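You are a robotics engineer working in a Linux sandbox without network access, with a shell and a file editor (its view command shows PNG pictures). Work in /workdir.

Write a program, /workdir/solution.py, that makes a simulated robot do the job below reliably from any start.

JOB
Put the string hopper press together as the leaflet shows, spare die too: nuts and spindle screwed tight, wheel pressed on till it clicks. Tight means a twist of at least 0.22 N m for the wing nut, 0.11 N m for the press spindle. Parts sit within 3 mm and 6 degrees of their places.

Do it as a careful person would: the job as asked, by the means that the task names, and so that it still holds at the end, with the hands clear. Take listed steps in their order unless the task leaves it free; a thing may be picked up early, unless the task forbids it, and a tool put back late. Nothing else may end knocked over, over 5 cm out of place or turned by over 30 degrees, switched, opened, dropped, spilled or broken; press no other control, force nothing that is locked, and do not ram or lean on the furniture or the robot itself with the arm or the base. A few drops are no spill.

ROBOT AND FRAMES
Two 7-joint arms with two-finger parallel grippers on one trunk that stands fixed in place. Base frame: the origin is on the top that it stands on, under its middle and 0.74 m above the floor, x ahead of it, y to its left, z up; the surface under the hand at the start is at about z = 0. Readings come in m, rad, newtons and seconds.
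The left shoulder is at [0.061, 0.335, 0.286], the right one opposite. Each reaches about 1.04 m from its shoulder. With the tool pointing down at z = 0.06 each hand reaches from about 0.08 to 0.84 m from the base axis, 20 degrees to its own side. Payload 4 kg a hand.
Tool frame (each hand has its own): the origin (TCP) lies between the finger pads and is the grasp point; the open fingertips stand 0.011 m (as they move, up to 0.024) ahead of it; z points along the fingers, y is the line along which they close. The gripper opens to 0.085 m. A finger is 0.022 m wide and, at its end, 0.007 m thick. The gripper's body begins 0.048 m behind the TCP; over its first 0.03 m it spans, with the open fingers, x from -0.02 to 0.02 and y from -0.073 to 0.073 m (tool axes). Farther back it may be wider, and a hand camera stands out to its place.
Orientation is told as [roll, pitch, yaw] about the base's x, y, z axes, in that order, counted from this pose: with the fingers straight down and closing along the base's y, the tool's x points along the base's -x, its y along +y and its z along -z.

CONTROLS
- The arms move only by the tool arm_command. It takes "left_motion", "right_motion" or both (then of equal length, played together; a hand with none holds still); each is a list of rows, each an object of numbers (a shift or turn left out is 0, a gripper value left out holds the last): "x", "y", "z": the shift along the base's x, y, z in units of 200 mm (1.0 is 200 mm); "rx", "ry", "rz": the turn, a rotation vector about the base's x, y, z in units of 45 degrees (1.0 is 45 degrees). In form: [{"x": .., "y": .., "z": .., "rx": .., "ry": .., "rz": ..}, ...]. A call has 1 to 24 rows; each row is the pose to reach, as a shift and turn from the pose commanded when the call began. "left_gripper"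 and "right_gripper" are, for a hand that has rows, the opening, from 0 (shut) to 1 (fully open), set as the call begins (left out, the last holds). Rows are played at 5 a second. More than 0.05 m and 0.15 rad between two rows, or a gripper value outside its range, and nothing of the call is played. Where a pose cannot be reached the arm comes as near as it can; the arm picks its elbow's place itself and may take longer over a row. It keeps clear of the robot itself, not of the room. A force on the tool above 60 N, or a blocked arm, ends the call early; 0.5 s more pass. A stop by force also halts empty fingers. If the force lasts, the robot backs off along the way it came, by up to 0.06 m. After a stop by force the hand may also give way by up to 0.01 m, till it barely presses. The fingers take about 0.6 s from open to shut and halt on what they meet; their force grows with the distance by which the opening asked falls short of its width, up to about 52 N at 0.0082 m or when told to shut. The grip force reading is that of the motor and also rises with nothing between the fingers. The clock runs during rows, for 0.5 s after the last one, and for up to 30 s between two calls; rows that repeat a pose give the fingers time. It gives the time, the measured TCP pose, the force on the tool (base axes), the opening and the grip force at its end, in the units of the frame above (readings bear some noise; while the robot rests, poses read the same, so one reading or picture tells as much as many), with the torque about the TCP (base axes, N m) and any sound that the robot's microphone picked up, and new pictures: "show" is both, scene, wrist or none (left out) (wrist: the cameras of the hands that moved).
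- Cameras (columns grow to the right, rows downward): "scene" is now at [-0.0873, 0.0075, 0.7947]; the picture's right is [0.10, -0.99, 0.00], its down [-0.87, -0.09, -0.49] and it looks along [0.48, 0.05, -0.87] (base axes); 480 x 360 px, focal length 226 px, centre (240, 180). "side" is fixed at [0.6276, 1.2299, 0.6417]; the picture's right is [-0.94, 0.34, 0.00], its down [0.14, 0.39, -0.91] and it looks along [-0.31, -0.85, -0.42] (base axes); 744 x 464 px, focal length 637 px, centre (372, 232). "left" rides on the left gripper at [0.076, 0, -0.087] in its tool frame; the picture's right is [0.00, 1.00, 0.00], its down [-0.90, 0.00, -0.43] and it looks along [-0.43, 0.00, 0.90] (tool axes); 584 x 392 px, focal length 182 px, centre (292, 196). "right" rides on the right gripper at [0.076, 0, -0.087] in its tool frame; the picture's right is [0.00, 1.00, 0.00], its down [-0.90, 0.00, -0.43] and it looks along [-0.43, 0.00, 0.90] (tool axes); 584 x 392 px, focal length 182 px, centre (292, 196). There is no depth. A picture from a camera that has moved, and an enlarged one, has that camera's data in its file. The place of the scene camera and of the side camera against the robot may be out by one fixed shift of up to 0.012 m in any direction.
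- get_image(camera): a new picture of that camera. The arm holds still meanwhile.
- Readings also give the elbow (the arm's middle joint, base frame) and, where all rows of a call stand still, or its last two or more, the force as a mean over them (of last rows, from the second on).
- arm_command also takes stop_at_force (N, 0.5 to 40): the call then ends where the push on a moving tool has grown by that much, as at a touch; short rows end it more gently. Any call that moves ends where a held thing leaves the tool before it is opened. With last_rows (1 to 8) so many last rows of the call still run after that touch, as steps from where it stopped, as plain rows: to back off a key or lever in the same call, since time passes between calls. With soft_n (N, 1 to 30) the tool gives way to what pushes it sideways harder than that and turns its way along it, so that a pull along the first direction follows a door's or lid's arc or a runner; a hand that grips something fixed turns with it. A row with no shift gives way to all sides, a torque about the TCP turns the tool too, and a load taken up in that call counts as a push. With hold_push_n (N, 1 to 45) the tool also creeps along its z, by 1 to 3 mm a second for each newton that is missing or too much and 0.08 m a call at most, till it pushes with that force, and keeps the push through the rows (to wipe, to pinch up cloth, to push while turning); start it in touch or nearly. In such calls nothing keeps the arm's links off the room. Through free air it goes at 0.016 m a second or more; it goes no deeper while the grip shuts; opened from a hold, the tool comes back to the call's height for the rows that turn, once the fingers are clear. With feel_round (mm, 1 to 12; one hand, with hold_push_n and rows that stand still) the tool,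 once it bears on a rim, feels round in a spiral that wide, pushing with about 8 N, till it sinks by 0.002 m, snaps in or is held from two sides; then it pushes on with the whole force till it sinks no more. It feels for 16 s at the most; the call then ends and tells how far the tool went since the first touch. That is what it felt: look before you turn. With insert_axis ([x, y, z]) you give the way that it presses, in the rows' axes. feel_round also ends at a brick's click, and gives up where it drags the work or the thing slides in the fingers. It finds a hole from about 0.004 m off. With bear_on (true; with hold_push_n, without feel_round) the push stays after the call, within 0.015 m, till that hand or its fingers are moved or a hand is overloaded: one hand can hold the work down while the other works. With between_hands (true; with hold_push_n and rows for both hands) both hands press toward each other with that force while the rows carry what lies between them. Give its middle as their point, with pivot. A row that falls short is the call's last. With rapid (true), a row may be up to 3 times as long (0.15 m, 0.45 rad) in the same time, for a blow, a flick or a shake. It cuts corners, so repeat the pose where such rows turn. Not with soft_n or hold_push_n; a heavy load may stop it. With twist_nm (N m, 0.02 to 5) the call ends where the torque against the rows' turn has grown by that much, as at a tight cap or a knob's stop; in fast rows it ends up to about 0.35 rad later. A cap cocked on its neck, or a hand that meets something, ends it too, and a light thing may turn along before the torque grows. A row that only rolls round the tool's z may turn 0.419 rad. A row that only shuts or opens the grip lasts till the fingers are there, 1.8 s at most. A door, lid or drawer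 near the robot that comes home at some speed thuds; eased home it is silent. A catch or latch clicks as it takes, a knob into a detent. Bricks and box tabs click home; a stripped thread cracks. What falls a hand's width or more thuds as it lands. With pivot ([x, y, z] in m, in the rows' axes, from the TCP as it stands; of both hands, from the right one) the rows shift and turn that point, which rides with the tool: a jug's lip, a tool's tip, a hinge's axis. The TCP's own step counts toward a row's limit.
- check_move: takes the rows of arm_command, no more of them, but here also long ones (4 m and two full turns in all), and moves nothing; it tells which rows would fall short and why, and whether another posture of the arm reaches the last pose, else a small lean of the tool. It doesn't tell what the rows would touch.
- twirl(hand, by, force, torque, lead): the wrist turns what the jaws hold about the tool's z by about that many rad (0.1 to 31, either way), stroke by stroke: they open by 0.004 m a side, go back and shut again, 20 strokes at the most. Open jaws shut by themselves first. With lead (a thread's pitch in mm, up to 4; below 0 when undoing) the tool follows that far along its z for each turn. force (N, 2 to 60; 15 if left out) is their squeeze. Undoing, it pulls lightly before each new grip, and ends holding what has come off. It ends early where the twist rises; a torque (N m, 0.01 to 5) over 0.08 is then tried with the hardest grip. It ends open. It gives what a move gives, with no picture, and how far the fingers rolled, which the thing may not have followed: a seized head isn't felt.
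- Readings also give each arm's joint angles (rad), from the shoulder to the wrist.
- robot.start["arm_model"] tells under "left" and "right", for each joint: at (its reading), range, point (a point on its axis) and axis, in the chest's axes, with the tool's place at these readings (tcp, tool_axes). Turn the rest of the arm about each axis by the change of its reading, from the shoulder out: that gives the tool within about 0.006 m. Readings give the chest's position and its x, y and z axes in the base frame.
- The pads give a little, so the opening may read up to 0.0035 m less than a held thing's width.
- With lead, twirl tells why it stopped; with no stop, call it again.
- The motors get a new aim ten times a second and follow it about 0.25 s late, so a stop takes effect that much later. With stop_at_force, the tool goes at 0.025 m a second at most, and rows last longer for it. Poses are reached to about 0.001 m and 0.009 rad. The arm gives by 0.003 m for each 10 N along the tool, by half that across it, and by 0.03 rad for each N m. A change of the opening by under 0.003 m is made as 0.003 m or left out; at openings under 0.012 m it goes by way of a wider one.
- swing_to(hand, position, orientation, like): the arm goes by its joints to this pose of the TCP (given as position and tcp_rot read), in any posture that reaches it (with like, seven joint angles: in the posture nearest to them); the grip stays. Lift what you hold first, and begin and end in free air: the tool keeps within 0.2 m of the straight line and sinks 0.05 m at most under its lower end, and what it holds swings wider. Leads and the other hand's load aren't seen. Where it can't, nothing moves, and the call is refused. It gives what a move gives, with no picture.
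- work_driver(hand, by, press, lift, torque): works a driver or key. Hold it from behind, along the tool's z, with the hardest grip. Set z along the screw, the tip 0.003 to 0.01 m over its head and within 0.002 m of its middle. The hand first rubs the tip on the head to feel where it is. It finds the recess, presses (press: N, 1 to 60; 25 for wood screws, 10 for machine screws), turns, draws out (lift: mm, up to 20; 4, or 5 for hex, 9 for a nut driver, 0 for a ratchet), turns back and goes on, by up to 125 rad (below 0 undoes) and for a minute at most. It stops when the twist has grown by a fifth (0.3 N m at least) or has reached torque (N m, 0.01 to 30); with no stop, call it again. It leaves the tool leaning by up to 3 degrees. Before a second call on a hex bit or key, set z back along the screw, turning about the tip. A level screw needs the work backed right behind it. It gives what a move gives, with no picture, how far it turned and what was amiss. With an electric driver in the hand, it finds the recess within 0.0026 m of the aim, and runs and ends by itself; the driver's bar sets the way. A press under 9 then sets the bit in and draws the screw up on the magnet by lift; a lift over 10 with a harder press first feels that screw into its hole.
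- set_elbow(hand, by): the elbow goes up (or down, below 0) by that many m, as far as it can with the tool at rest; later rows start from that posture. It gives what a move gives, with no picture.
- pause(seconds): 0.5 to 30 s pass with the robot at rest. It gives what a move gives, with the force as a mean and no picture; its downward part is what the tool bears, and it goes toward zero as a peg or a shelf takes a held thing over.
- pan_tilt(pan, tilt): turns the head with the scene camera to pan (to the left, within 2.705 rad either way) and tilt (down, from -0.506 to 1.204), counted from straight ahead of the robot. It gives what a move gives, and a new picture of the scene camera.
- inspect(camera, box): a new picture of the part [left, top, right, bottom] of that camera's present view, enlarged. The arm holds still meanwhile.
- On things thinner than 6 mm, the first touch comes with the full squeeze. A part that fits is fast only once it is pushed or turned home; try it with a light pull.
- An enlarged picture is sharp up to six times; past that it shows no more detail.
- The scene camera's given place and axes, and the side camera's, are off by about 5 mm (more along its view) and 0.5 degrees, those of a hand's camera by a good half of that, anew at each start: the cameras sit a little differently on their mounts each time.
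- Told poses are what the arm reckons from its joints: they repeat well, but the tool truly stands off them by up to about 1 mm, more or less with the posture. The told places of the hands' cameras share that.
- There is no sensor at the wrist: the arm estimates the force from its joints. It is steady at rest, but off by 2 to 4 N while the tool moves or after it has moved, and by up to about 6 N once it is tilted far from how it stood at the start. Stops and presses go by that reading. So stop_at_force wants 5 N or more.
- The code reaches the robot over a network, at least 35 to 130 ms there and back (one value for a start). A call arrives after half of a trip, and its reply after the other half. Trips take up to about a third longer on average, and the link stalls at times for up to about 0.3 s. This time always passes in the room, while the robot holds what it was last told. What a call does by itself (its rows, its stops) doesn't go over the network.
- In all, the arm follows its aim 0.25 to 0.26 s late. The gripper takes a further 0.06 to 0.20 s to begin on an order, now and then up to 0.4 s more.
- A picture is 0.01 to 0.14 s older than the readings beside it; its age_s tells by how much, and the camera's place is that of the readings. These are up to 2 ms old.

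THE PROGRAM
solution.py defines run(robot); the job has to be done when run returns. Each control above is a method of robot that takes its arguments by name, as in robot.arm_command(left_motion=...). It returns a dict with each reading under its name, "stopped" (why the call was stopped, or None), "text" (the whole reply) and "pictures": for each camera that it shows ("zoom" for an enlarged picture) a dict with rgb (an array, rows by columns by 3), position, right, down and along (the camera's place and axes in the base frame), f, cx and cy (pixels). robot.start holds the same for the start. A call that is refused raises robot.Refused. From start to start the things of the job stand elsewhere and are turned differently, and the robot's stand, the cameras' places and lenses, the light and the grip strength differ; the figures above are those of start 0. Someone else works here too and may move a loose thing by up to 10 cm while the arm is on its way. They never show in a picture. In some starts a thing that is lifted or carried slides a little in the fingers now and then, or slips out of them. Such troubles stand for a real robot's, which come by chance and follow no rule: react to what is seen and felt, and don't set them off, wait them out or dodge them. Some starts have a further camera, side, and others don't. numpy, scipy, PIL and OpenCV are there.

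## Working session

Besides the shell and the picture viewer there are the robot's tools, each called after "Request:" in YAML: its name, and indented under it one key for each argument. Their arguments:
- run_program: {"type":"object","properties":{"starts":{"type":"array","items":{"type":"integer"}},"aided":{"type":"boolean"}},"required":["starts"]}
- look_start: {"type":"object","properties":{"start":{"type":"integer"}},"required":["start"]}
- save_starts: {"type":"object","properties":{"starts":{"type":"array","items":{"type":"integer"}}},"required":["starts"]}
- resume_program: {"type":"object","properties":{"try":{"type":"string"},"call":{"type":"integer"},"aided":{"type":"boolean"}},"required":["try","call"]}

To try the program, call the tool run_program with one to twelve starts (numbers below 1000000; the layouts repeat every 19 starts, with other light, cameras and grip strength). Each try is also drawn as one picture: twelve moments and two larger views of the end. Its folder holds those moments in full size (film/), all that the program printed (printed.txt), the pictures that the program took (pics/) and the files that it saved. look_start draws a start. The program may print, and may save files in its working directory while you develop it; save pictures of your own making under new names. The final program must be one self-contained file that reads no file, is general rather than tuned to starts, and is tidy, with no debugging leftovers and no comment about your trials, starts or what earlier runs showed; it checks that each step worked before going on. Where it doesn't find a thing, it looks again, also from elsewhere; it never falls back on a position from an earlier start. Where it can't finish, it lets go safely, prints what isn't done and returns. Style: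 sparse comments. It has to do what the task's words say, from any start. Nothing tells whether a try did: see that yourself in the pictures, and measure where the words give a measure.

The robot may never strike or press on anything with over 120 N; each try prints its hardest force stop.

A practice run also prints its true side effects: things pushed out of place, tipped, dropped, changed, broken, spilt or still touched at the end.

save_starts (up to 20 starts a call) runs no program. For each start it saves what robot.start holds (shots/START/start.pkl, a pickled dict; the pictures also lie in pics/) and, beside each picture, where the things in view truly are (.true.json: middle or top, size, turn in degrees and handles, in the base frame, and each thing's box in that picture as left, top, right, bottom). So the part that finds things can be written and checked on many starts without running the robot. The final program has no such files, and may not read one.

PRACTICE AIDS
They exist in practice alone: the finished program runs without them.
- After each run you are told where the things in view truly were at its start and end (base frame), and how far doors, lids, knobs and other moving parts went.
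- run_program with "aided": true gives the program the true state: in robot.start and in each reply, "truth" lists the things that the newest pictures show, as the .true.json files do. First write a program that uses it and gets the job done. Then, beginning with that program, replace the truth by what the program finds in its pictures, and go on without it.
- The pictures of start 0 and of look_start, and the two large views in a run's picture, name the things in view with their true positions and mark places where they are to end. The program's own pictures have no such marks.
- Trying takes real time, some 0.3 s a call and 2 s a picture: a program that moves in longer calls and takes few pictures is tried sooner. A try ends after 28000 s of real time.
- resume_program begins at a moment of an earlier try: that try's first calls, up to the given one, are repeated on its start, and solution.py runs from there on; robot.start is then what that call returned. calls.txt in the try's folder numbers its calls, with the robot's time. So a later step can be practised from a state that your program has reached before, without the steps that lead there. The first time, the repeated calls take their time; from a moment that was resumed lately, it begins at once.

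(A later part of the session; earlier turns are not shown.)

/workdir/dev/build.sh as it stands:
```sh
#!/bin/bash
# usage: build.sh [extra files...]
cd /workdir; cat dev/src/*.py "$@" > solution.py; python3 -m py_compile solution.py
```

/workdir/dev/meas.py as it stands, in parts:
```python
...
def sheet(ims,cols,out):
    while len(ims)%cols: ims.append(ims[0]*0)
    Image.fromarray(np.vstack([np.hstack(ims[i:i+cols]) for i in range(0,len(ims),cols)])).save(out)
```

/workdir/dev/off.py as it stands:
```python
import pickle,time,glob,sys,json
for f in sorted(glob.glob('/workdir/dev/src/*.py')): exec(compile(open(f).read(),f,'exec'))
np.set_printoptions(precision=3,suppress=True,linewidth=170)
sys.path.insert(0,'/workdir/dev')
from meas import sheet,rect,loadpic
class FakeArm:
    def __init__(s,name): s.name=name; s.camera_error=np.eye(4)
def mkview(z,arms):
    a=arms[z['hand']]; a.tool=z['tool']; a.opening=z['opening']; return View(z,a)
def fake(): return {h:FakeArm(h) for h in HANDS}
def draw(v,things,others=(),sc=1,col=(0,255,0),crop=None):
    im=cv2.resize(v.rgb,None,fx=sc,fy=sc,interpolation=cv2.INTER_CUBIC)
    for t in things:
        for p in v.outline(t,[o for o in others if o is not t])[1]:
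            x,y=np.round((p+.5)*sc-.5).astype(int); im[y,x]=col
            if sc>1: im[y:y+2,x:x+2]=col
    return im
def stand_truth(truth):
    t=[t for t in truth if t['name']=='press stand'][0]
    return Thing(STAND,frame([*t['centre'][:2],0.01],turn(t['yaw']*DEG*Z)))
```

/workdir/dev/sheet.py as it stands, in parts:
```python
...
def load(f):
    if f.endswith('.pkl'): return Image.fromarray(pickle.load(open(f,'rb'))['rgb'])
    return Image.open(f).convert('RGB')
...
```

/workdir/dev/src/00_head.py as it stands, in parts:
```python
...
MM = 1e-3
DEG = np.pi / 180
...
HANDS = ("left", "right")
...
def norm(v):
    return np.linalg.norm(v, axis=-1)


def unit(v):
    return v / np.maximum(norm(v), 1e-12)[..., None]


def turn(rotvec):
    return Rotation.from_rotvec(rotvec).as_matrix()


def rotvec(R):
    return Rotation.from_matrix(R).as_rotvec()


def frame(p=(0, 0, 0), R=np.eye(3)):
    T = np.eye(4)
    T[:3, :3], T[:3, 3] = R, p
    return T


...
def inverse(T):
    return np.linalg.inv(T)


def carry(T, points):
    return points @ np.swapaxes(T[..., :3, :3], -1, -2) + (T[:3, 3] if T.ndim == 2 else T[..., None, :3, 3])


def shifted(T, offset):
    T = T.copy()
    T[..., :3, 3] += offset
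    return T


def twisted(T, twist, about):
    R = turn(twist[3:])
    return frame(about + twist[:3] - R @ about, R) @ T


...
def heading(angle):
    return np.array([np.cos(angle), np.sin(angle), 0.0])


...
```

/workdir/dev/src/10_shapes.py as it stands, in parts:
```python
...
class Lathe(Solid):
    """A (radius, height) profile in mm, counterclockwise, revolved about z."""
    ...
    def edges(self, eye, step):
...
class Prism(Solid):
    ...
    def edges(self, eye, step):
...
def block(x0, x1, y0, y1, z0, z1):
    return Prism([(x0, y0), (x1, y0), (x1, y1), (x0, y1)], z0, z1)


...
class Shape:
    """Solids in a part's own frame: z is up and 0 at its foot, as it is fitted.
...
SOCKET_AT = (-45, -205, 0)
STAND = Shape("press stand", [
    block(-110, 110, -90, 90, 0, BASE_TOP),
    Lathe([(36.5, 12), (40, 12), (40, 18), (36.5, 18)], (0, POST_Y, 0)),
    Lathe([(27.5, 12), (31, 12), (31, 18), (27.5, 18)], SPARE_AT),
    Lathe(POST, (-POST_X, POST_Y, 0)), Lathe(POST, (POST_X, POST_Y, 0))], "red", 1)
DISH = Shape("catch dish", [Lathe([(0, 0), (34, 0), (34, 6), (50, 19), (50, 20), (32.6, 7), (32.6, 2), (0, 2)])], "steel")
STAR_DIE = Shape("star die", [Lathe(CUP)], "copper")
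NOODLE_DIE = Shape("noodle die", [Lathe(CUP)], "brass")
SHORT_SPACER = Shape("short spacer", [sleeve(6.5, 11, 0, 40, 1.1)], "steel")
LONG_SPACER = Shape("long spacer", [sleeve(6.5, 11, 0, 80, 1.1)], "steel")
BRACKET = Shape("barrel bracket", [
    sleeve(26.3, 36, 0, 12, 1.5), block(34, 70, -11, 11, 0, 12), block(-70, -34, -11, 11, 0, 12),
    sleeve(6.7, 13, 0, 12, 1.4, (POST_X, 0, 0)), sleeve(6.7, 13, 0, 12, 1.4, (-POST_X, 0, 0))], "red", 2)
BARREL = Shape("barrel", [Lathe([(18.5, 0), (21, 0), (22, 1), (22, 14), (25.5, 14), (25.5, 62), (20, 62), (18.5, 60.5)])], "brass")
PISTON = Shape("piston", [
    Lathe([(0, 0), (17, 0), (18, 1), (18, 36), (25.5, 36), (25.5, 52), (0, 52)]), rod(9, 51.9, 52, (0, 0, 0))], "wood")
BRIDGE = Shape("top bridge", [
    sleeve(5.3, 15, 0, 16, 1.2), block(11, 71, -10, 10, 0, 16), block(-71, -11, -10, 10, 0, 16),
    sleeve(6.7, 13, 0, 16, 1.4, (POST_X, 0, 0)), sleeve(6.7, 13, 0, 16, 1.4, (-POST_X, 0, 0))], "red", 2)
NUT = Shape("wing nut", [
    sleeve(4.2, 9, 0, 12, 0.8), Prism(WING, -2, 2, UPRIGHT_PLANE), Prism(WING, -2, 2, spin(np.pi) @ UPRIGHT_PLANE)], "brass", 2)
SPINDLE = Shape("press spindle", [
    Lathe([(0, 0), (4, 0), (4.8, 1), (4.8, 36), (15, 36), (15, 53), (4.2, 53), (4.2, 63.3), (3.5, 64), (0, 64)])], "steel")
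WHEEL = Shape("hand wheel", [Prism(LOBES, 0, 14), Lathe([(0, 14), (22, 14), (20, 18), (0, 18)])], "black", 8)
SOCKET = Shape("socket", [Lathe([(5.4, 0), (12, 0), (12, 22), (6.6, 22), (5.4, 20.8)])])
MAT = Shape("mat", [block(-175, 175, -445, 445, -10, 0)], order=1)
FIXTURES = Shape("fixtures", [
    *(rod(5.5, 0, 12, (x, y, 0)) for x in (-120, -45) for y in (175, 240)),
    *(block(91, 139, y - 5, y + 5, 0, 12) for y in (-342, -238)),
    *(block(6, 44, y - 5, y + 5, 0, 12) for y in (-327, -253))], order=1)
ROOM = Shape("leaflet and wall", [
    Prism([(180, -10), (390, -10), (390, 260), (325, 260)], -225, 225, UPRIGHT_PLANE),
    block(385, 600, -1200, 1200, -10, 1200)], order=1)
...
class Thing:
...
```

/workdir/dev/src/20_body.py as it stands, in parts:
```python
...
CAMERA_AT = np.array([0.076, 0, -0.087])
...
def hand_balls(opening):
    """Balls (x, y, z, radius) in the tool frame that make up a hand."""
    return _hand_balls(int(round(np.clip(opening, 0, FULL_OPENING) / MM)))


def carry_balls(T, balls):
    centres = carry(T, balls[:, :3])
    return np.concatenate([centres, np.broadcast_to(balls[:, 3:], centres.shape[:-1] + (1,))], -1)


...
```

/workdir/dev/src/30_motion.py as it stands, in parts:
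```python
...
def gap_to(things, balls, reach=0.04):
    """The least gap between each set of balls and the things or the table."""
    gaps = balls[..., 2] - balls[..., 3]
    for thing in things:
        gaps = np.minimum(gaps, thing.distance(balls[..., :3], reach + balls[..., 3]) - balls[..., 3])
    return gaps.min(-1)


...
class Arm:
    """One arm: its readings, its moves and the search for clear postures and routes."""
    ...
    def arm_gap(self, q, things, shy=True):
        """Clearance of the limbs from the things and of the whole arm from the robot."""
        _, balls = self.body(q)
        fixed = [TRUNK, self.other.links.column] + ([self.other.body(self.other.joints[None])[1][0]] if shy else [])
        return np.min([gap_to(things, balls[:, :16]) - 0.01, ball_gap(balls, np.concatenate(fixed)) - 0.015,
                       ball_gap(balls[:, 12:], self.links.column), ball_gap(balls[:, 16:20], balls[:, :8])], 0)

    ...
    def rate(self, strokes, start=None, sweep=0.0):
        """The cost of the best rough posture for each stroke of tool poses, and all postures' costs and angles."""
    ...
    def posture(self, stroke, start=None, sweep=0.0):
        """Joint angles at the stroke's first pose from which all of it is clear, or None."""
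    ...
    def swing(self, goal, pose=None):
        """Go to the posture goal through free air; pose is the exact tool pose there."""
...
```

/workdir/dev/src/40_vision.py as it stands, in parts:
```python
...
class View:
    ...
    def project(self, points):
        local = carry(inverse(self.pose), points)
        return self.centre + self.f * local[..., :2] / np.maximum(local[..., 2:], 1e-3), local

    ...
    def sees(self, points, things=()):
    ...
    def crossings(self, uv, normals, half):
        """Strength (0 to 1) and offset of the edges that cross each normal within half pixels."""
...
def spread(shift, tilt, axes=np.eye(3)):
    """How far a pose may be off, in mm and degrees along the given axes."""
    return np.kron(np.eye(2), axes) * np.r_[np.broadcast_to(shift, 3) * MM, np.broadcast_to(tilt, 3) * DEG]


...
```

View /workdir/pics/a.png

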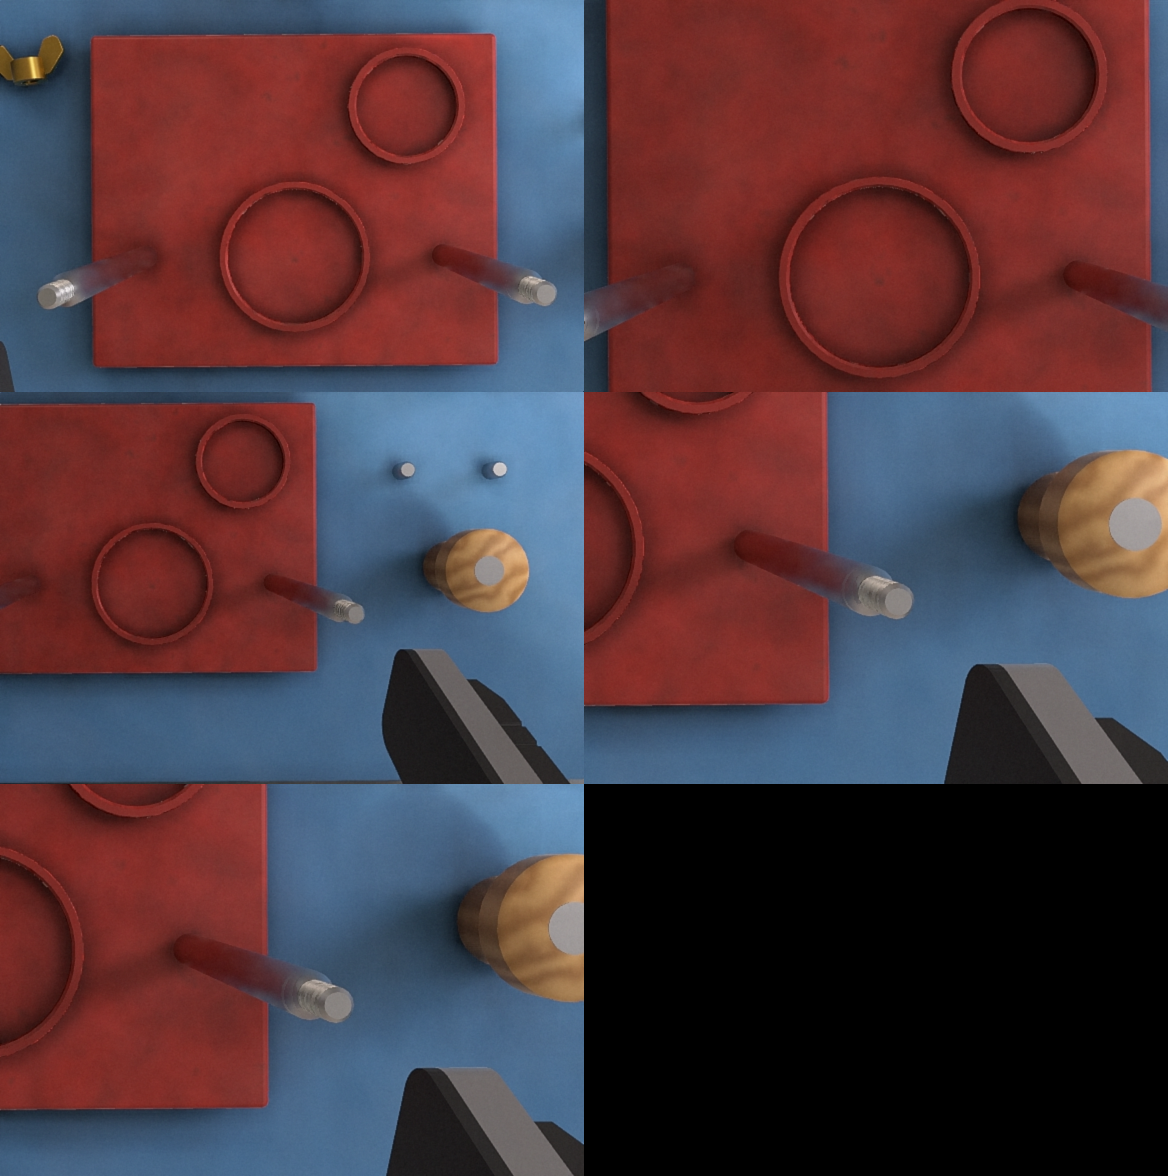

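```bash
cd /workdir; cat > dev/aid.py <<'E'

import pickle, time
TRUE = {"press stand": STAND, "steel catch dish": DISH, "short spacer": SHORT_SPACER, "long spacer": LONG_SPACER,
        "barrel bracket": BRACKET, "brass noodle die": NOODLE_DIE, "copper star die": STAR_DIE, "brass barrel": BARREL,
        "wooden piston": PISTON, "top bridge": BRIDGE, "wing nut": NUT, "press spindle": SPINDLE, "black hand wheel": WHEEL}
def true_thing(t, flip=1):
    shape = TRUE[t["name"]]
    R = turn(t["yaw"] * DEG * Z)
    if t["tilt"] > 45: R = R @ turn(flip * 90 * DEG * X)
    return Thing(shape, frame(np.array(t["centre"]) - R @ shape.middle, R))
def true_mat(truth):
    b = [t for t in truth if t["name"] == "top bridge"][0]["centre"]
    return frame((b[0] - 0.025, b[1] + 0.29, 0.01))
E
cat > dev/collect2.py <<'E'

class Cell:
    def __init__(self, robot):
        self.robot, self.readings = robot, robot.start
        self.arms = [Arm(self, h) for h in HANDS]
        truth = robot.start["truth"]; M = true_mat(truth); self.M = M
        self.parts = [true_thing(t) for t in truth]
        self.things = [Thing(s, M) for s in (ROOM, MAT, FIXTURES)] + [Thing(SOCKET, shifted(M, np.array(SOCKET_AT) * MM))] + self.parts
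    def obstacles(self): return self.things
    def call(self, name, **a):
        r = getattr(self.robot, name)(**a)
        if "left_position" in r: self.readings = r
        return r

def eyes(point, az, el, dist):
    way = np.cos(el) * heading(az) + np.sin(el) * Z
    eye = point + dist * way
    side = unit(np.cross(Z + 1e-3 * heading(az), way)); up = np.cross(way, side)
    base = np.c_[up, -side, -way] if np.linalg.det(np.c_[up, -side, -way]) > 0 else np.c_[up, side, -way]
    out = []
    for roll in np.arange(12) * np.pi / 6:
        for pitch in (-15, 0, 15):
            for yaw in (-25, 0, 25):
                R = base @ turn(roll * Z) @ turn(pitch * DEG * Y) @ turn(yaw * DEG * X)
                out.append(frame(eye - R @ CAMERA_AT, R))
    return np.array(out)

def run(robot):
    c = Cell(robot); out = []
    def snap(arm, point, size, tag):
        T = arm.tool; R = T[:3, :3] @ np.array([[0, 1, 0], [-0.9026, 0, -0.4305], [-0.4305, 0, 0.9026]]).T
        p = (point - carry(T, CAMERA_AT)) @ R
        uv = np.array([292, 196]) + 182 * p[:2] / p[2]
        h = np.clip(182 * size / p[2] * norm(p) / p[2], 66, 390) / 2; w = h * 584 / 392
        uv = np.clip(uv, [w, h], [584 - w, 392 - h])
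        r = c.call("inspect", camera=arm.name, box=[int(v) for v in (uv[0] - w, uv[1] - h, uv[0] + w, uv[1] + h)])
        z = dict(r["pictures"]["zoom"]); z.update(hand=arm.name, tool=arm.tool, opening=arm.opening, tag=tag, q=arm.joints)
        out.append(z)
    def view(arm, point, az, el, dist, size, tag):
        Ts = np.concatenate([eyes(point, (az + da) * DEG, el * DEG, dist) for da in (0, -12, 12)])
        Ts = Ts[gap_to(c.obstacles(), carry_balls(Ts, hand_balls(0.085))) > 0.02]
        if len(Ts):
            cost = arm.rate(Ts[:, None], arm.joints)[0]
            for i in np.argsort(cost)[:40]:
                q = arm.posture(Ts[i][None])
                if q is not None and arm.arm_gap(q[None], c.obstacles())[0] > 0.01:
                    try:
                        arm.swing(q, Ts[i]); snap(arm, point, size, tag); return True
                    except Setback as e:
                        print(e); return False
        print("no view", tag, az, el); return False
    L, R = c.arms
    P = lambda shape, k=0: [t for t in c.parts if t.shape is shape][k]
    st = P(STAND); at = lambda *p: carry(st.pose, np.array(p) * MM)
    home = {a: a.joints for a in c.arms}
    try:
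        a = L
        for az, el in ((0, 80), (180, 50), (90, 45), (135, 30), (45, 45), (270, 60)):
            view(a, at(0, 10, 60), az, el, 0.3, 0.28, "stand")
        for az, el in ((90, 10), (160, 10), (120, 45), (90, 85)):
            view(a, at(-80, 30, 170), az, el, 0.16, 0.05, "tip")
        for az, el in ((90, 25), (130, 25)):
            view(a, at(-80, -60, 12), az, el, 0.2, 0.09, "base")
        for shape in (PISTON, DISH, STAR_DIE, NOODLE_DIE, BARREL):
            for az, el in ((100, 25), (200, 40), (120, 80)):
                view(a, P(shape).middle, az, el, 0.2, 2.3 * P(shape).shape.radius, shape.name)
        for az, el in ((100, 25), (120, 80)):
            view(a, carry(c.M, np.array([-82, 207, 6]) * MM), az, el, 0.22, 0.13, "pegs")
        view(a, P(LONG_SPACER).middle, 100, 60, 0.2, 0.1, "long spacer")
        a = R
        for az, el in ((0, 85), (180, 50), (270, 45), (225, 30), (315, 45)):
            view(a, at(0, 10, 60), az, el, 0.3, 0.28, "stand")
        for az, el in ((260, 25), (300, 40), (270, 85)):
            view(a, carry(c.M, np.array([-45, -205, 12]) * MM), az, el, 0.17, 0.06, "socket")
            view(a, P(WHEEL).middle, az + 70, el + 5, 0.2, 0.08, "hand wheel")
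            view(a, P(BRIDGE).middle + 0.045 * X, az, el, 0.28, 0.22, "bridge")
        for az, el in ((260, 40), (0, 40), (270, 85)):
            view(a, P(NUT).middle, az, el, 0.16, 0.05, "wing nut")
        for az, el in ((270, 50), (200, 60), (270, 85)):
            view(a, P(SPINDLE).middle, az, el, 0.18, 0.07, "press spindle")
    finally:
        pickle.dump(dict(views=out, truth=robot.start["truth"]), open("data.pkl", "wb"))
E
dev/build.sh dev/aid.py dev/collect2.py
```

```text
(no output)
```

Request:
run_program:
  starts: [0]
  aided: true

```text
start 0: the program ran to its end; ended at 147 s after 101 calls; force stops 0; side effects: none; picture: runs/007_start0/film.png
truly, at the start (base frame, m): press stand middle [0.31, 0.015, 0.101], turned -90.0 degrees; steel catch dish middle [0.464, 0.447, 0.02], turned -99.0 degrees; short spacer middle [0.098, 0.084, 0.01], turned 82.0 degrees; long spacer middle [0.18, 0.269, 0.05], turned 3.0 degrees; short spacer middle [0.235, 0.442, 0.03], turned -13.0 degrees; long spacer middle [0.088, -0.067, 0.01], turned -91.0 degrees; barrel bracket middle [0.425, -0.275, 0.028], turned -90.0 degrees; brass noodle die middle [0.169, 0.406, 0.019], turned 12.0 degrees; copper star die middle [0.307, 0.408, 0.019], turned -132.0 degrees; brass barrel middle [0.56, 0.32, 0.025], turned -92.0 degrees; wooden piston middle [0.331, 0.22, 0.036], turned 171.0 degrees; top bridge middle [0.335, -0.275, 0.03], turned -90.0 degrees; wing nut middle [0.215, -0.369, 0.019], turned -102.0 degrees; wing nut middle [0.233, -0.131, 0.019], turned -81.0 degrees; press spindle middle [0.167, 0.012, 0.025], turned 21.0 degrees; black hand wheel middle [0.122, -0.213, 0.015], turned 163.0 degrees
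truly, at the end (base frame, m): press stand middle [0.31, 0.015, 0.101], turned -90.0 degrees; steel catch dish middle [0.464, 0.447, 0.02], turned -99.0 degrees; short spacer middle [0.098, 0.084, 0.01], turned 82.0 degrees; long spacer middle [0.18, 0.269, 0.05], turned 3.0 degrees; short spacer middle [0.235, 0.442, 0.03], turned -13.0 degrees; long spacer middle [0.088, -0.067, 0.01], turned -91.0 degrees; barrel bracket middle [0.425, -0.275, 0.028], turned -90.0 degrees; brass noodle die middle [0.169, 0.406, 0.019], turned 12.0 degrees; copper star die middle [0.307, 0.408, 0.019], turned -132.0 degrees; brass barrel middle [0.56, 0.32, 0.025], turned -92.0 degrees; wooden piston middle [0.331, 0.22, 0.036], turned 171.0 degrees; top bridge middle [0.335, -0.275, 0.03], turned -90.0 degrees; wing nut middle [0.215, -0.369, 0.019], turned -102.0 degrees; wing nut middle [0.233, -0.131, 0.019], turned -81.0 degrees; press spindle middle [0.167, 0.012, 0.025], turned 21.0 degrees; black hand wheel middle [0.122, -0.213, 0.015], turned 163.0 degrees
no view stand 135 30
no clear way for the left arm
no view base 130 25
no view star die 200 40
no view noodle die 200 40
no view stand 225 30
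```

```bash
cd /workdir; cat > /tmp/v.py <<'E'
exec(open('dev/off.py').read())
d=pickle.load(open('runs/007_start0/data.pkl','rb'))
V=d['views']
print([(i,z['tag']) for i,z in enumerate(V)])
sel=[z['rgb'] for z in V if z['tag'] in('tip','base')]+[z['rgb'] for z in V if z['tag']=='stand'][:4]
sheet(sel,3,'pics/a.png')
sel=[z['rgb'] for z in V if z['tag'] in('piston','catch dish','barrel','star die')]
sheet(sel,3,'pics/b.png')
E
python3 /tmp/v.py
```

```text
[(0, 'stand'), (1, 'stand'), (2, 'stand'), (3, 'stand'), (4, 'stand'), (5, 'tip'), (6, 'tip'), (7, 'tip'), (8, 'base'), (9, 'piston'), (10, 'piston'), (11, 'piston'), (12, 'catch dish'), (13, 'catch dish'), (14, 'catch dish'), (15, 'star die'), (16, 'star die'), (17, 'noodle die'), (18, 'noodle die'), (19, 'barrel'), (20, 'barrel'), (21, 'barrel'), (22, 'pegs'), (23, 'pegs'), (24, 'long spacer'), (25, 'stand'), (26, 'stand'), (27, 'stand'), (28, 'stand'), (29, 'socket'), (30, 'hand wheel'), (31, 'bridge'), (32, 'socket'), (33, 'hand wheel'), (34, 'bridge'), (35, 'socket'), (36, 'hand wheel'), (37, 'bridge'), (38, 'wing nut'), (39, 'wing nut'), (40, 'wing nut'), (41, 'press spindle'), (42, 'press spindle'), (43, 'press spindle')]
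```

View /workdir/pics/a.png

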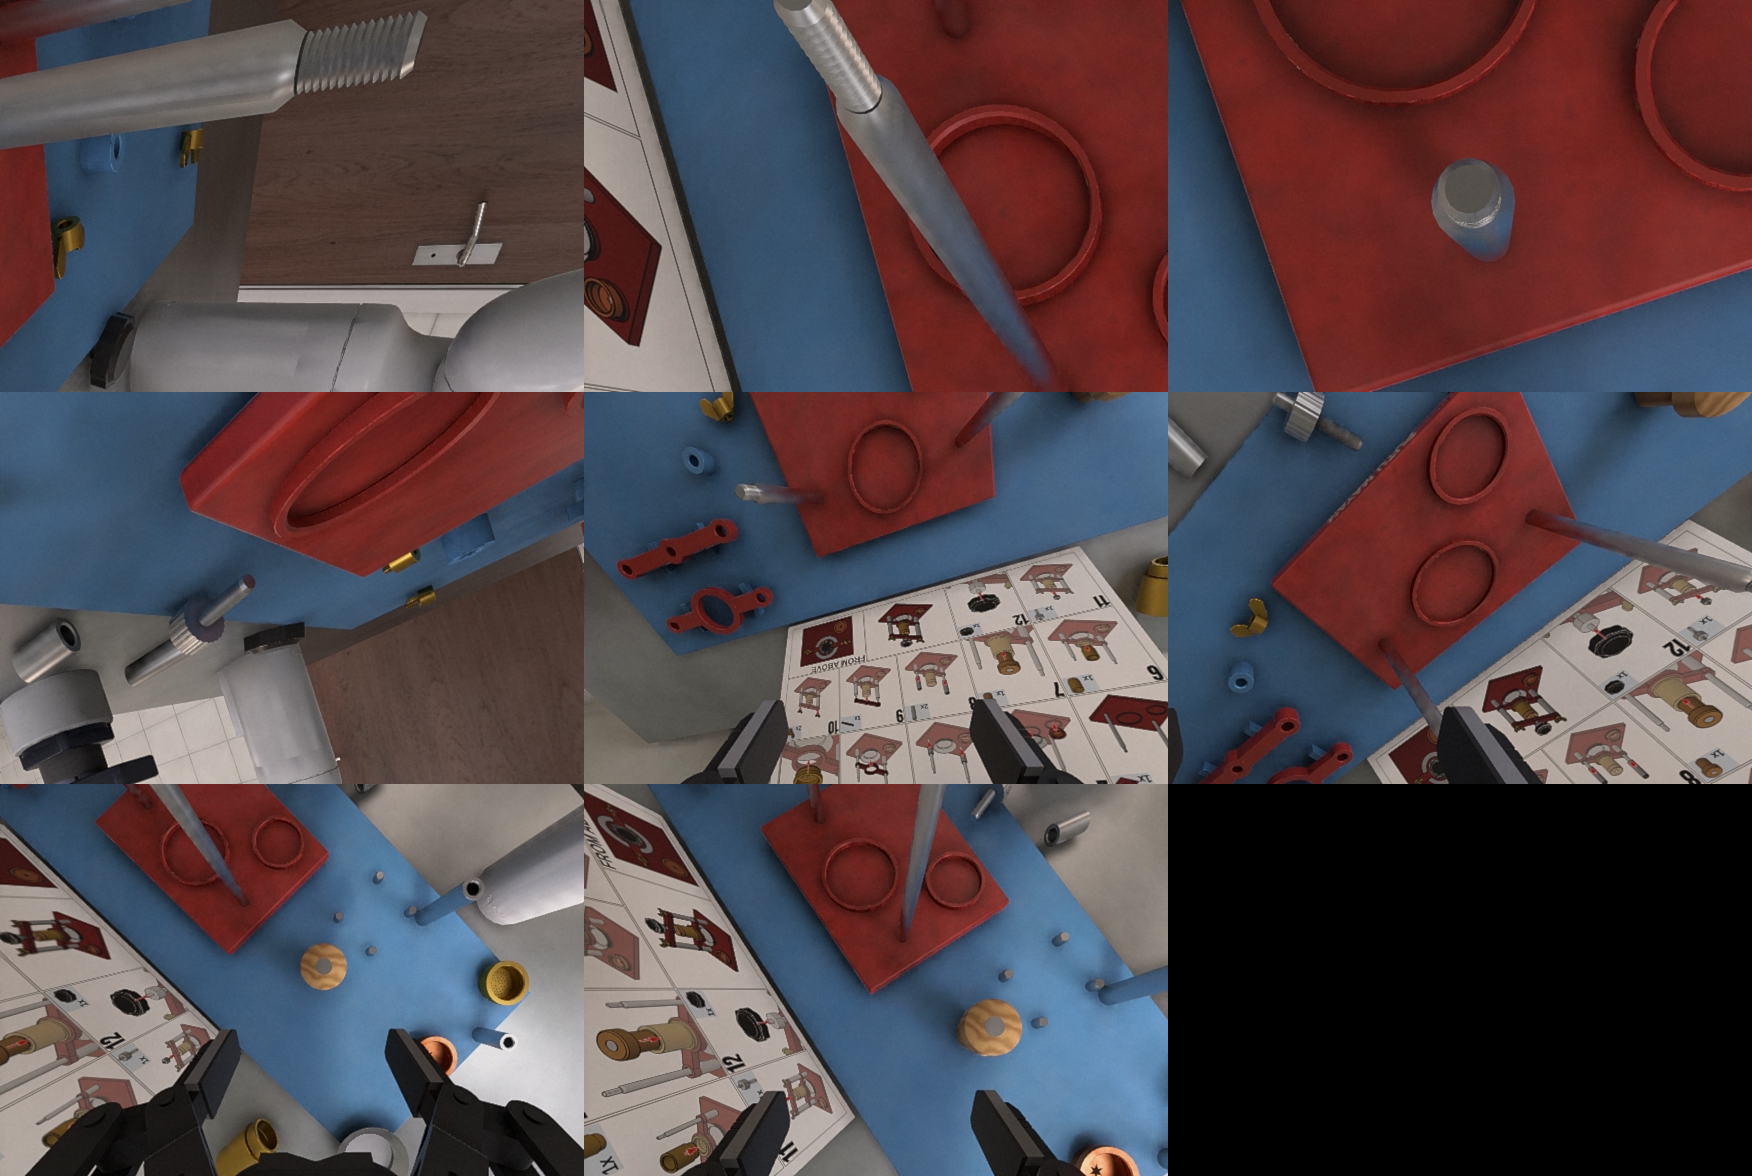

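View /workdir/pics/b.png

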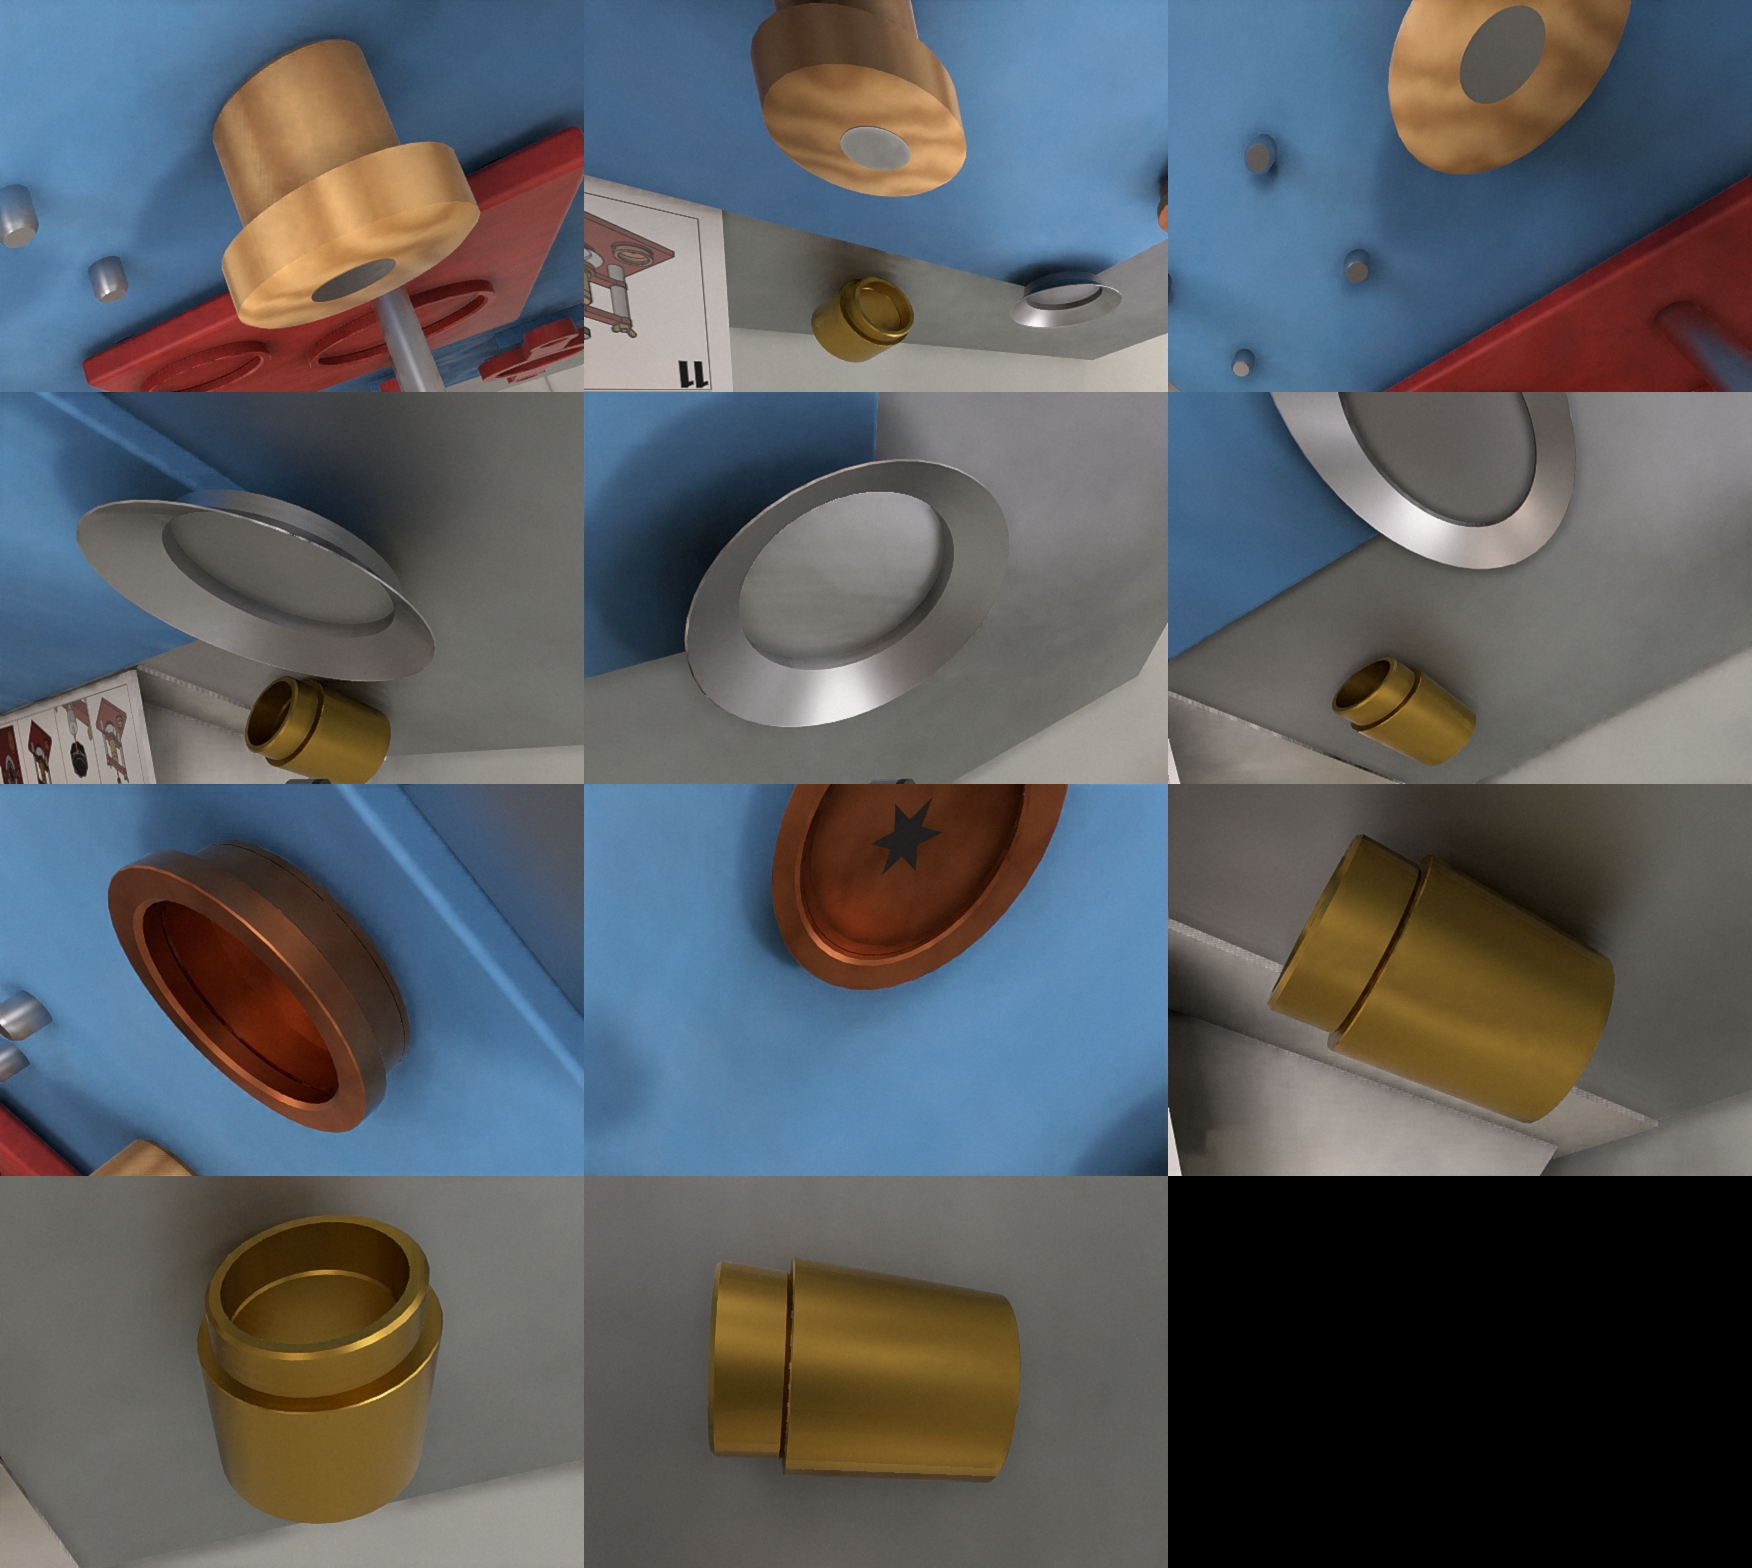

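```bash
cd /workdir; cat > dev/ba.py <<'E'
exec(open('/workdir/dev/off.py').read()); exec(open('/workdir/dev/aid.py').read())
def raw_edges(solids,eye,step):
    P,T=[],[]
    for s in solids:
        p,t=map(np.concatenate,zip(*s.edges(carry(s.unpose,eye),step)))
        P.append(carry(s.pose,p)); T.append(t@s.pose[:3,:3].T)
    return np.concatenate(P),np.concatenate(T)
def ba(build,par,pose,views,free,cams=(),others=(),reach=(3,2,1.2,.8,.6,.5),slop=0.25,fixed=()):
    """par: dict; free: 6x6 freedom; cams: arms whose errors are free"""
    keys=[k for k in par if k not in fixed]; par=dict(par); p0=dict(par)
    nk=len(keys); N=nk+6+6*len(cams)+3*len(views); off=np.zeros((len(views),3)); 
    told=[v.told.copy() for v in views]
    for it,rc in enumerate(reach):
        shape=Shape('x',build(**par)); th=Thing(shape,pose)
        alt=[build(**{**par,k:par[k]+1e-3}) for k in keys]
        H=np.zeros((N,N)); g=np.zeros(N); sc=[]
        for vi,v in enumerate(views):
            v.told=shifted(told[vi],off[vi])
            eye=v.pose[:3,3]; le=carry(inverse(pose),eye); step=max(4*norm(th.middle-eye)/v.f,.8*MM)*1.00037
            P,T=raw_edges(shape.solids,le,step)
            D=[]
            for a in alt:
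                Q=raw_edges(a,le,step)[0]
                D.append((Q-P)/1e-3 if Q.shape==P.shape else 0*P)
            W=carry(pose,P); Tw=T@pose[:3,:3].T
            seen=v.sees(W,[th,*others])&(norm(np.cross(unit(W-eye),Tw))>.25)
            if seen.sum()<5: sc.append(0); continue
            W,Tw=W[seen],Tw[seen]; uv,loc=v.project(W)
            ways=unit(v.project(W+1e-4*Tw)[0]-uv); n=np.c_[-ways[:,1],ways[:,0]]
            S=(np.c_[n,-(n*loc[:,:2]).sum(1)/loc[:,2]]*v.f/loc[:,2:])@v.pose[:3,:3].T
            scale=norm(S); sig=np.maximum(rc*MM*scale/2,.8)[:,None]
            st,of=v.crossings(uv,n,int(np.median(sig)*3+3))
            w=st*np.exp(-.5*(of/sig)**2); tot=w.sum(1)+1e-9; r=(w*of).sum(1)/tot; tr=tot/(tot+.25)/(4*sig[:,0])**2
            sc.append(w.max(1).mean())
            J=np.zeros((len(W),N))
            for k in range(nk): J[:,k]=((D[k][seen]@pose[:3,:3].T)*S).sum(1)
            J[:,nk:nk+6]=np.c_[S,np.cross(W-th.middle,S)]@free
            for ci,a in enumerate(cams):
                if v.arm is a:
                    Sl=S@v.pose[:3,:3]; J[:,nk+6+6*ci:nk+12+6*ci]=-np.c_[Sl,np.cross(loc,Sl)]
            b=nk+6+6*len(cams)+3*vi; J[:,b:b+3]=-S
            H+=J.T@(tr[:,None]*J); g+=J.T@(tr*r)
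        pri=np.r_[np.full(nk,1/4**2),np.ones(6),np.tile([1/.005**2]*3+[1/.01**2]*3,len(cams)),np.full(off.size,1/(slop*MM)**2)]
        x0=np.r_[[par[k]-p0[k] for k in keys],np.zeros(6),*[np.r_[a.camera_error[:3,3],rotvec(a.camera_error[:3,:3])] for a in cams],off.ravel()]
        C=np.linalg.inv(H+np.diag(pri)); x=C@(g-pri*x0)
        for k,key in enumerate(keys): par[key]+=x[k]
        pose=twisted(pose,free@x[nk:nk+6],th.middle)
        for ci,a in enumerate(cams):
            e=x[nk+6+6*ci:nk+12+6*ci]; a.camera_error=a.camera_error@frame(e[:3],turn(e[3:]))
        off+=x[nk+6+6*len(cams):].reshape(-1,3)
    print('  ',{k:(round(float(par[k]),2),round(float(np.sqrt(C[i,i])),2)) for i,k in enumerate(keys)})
    print('   scores',np.round(sc,2),'slop',np.abs(off).max(0)*1e3,'pose',pose[:3,3]*1e3,'axis',pose[:3,2])
    for a in cams: print('  ',a.name,a.camera_error[:3,3]*1e3,rotvec(a.camera_error[:3,:3])/DEG)
    return par,Thing(Shape('x',build(**par)),pose)
E
cat > /tmp/s.py <<'E'
exec(open('dev/ba.py').read())
d=pickle.load(open('runs/007_start0/data.pkl','rb')); d6=pickle.load(open('runs/006_start0/data.pkl','rb')); arms=fake()
vs=[mkview(z,arms) for z in d['views'] if z['tag'] in('stand','tip','base')]+[mkview(z,arms) for z in d6['calib']]
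def build(bx,by,b,px,py,ri,ro,rz,sx,sy,si,so,pr,z1,z2,tr,z3,top,ry):
    post=[(0,b),(pr,b),(pr,z1),(tr,z2),(tr,z3-1),(top,z3),(0,z3)]
    return [block(-bx,bx,-by,by,0,b),Lathe([(ri,b),(ro,b),(ro,rz),(ri,rz)],(0,ry,0)),Lathe([(si,b),(so,b),(so,rz),(si,rz)],(sx,sy,0)),Lathe(post,(-px,py,0)),Lathe(post,(px,py,0))]
par=dict(bx=110,by=90,b=12,px=80,py=30,ri=36.5,ro=40,rz=18,sx=-60,sy=-50,si=27.5,so=31,pr=6,z1=161,z2=166,tr=4,z3=182,top=3.2,ry=30)
t=time.time()
par,th=ba(build,par,stand_truth(d['truth']).pose,vs,spread((1,1,.01),(.01,.01,.5)),list(arms.values()),reach=(8,6,5,4,3,3,2,2,1.5,1,1,.7,.7))
print(time.time()-t)
pickle.dump({h:a.camera_error for h,a in arms.items()},open('dev/cam0.pkl','wb'))
sheet([draw(vs[i],[th]) for i in (1,5,7,8,11,13)],2,'pics/a.png')
E
python3 /tmp/s.py
```

```text
   {'bx': (108.39, 0.11), 'by': (89.06, 0.09), 'b': (17.45, 0.22), 'px': (79.77, 0.09), 'py': (29.94, 0.1), 'ri': (36.83, 0.07), 'ro': (37.39, 0.08), 'rz': (17.61, 0.24), 'sx': (-58.81, 0.11), 'sy': (-49.77, 0.11), 'si': (28.86, 0.09), 'so': (29.4, 0.08), 'pr': (5.88, 0.05), 'z1': (161.38, 0.52), 'z2': (165.12, 0.46), 'tr': (3.89, 0.12), 'z3': (180.16, 0.38), 'top': (3.8, 0.17), 'ry': (29.26, 0.1)}
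   scores [0.57 0.49 0.53 0.44 0.61 0.58 0.45 0.45 0.51 0.44 0.48 0.55 0.6  0.5  0.55 0.57 0.45 0.53 0.53] slop [0.766 0.598 0.237] pose [310.504  15.465  10.003] axis [ 0. -0.  1.]
   left [-1.186 -2.035 10.666] [-0.03   0.206  0.215]
   right [ 2.81  -2.535  1.417] [-0.2    0.042  0.1  ]
11.220996618270874
```

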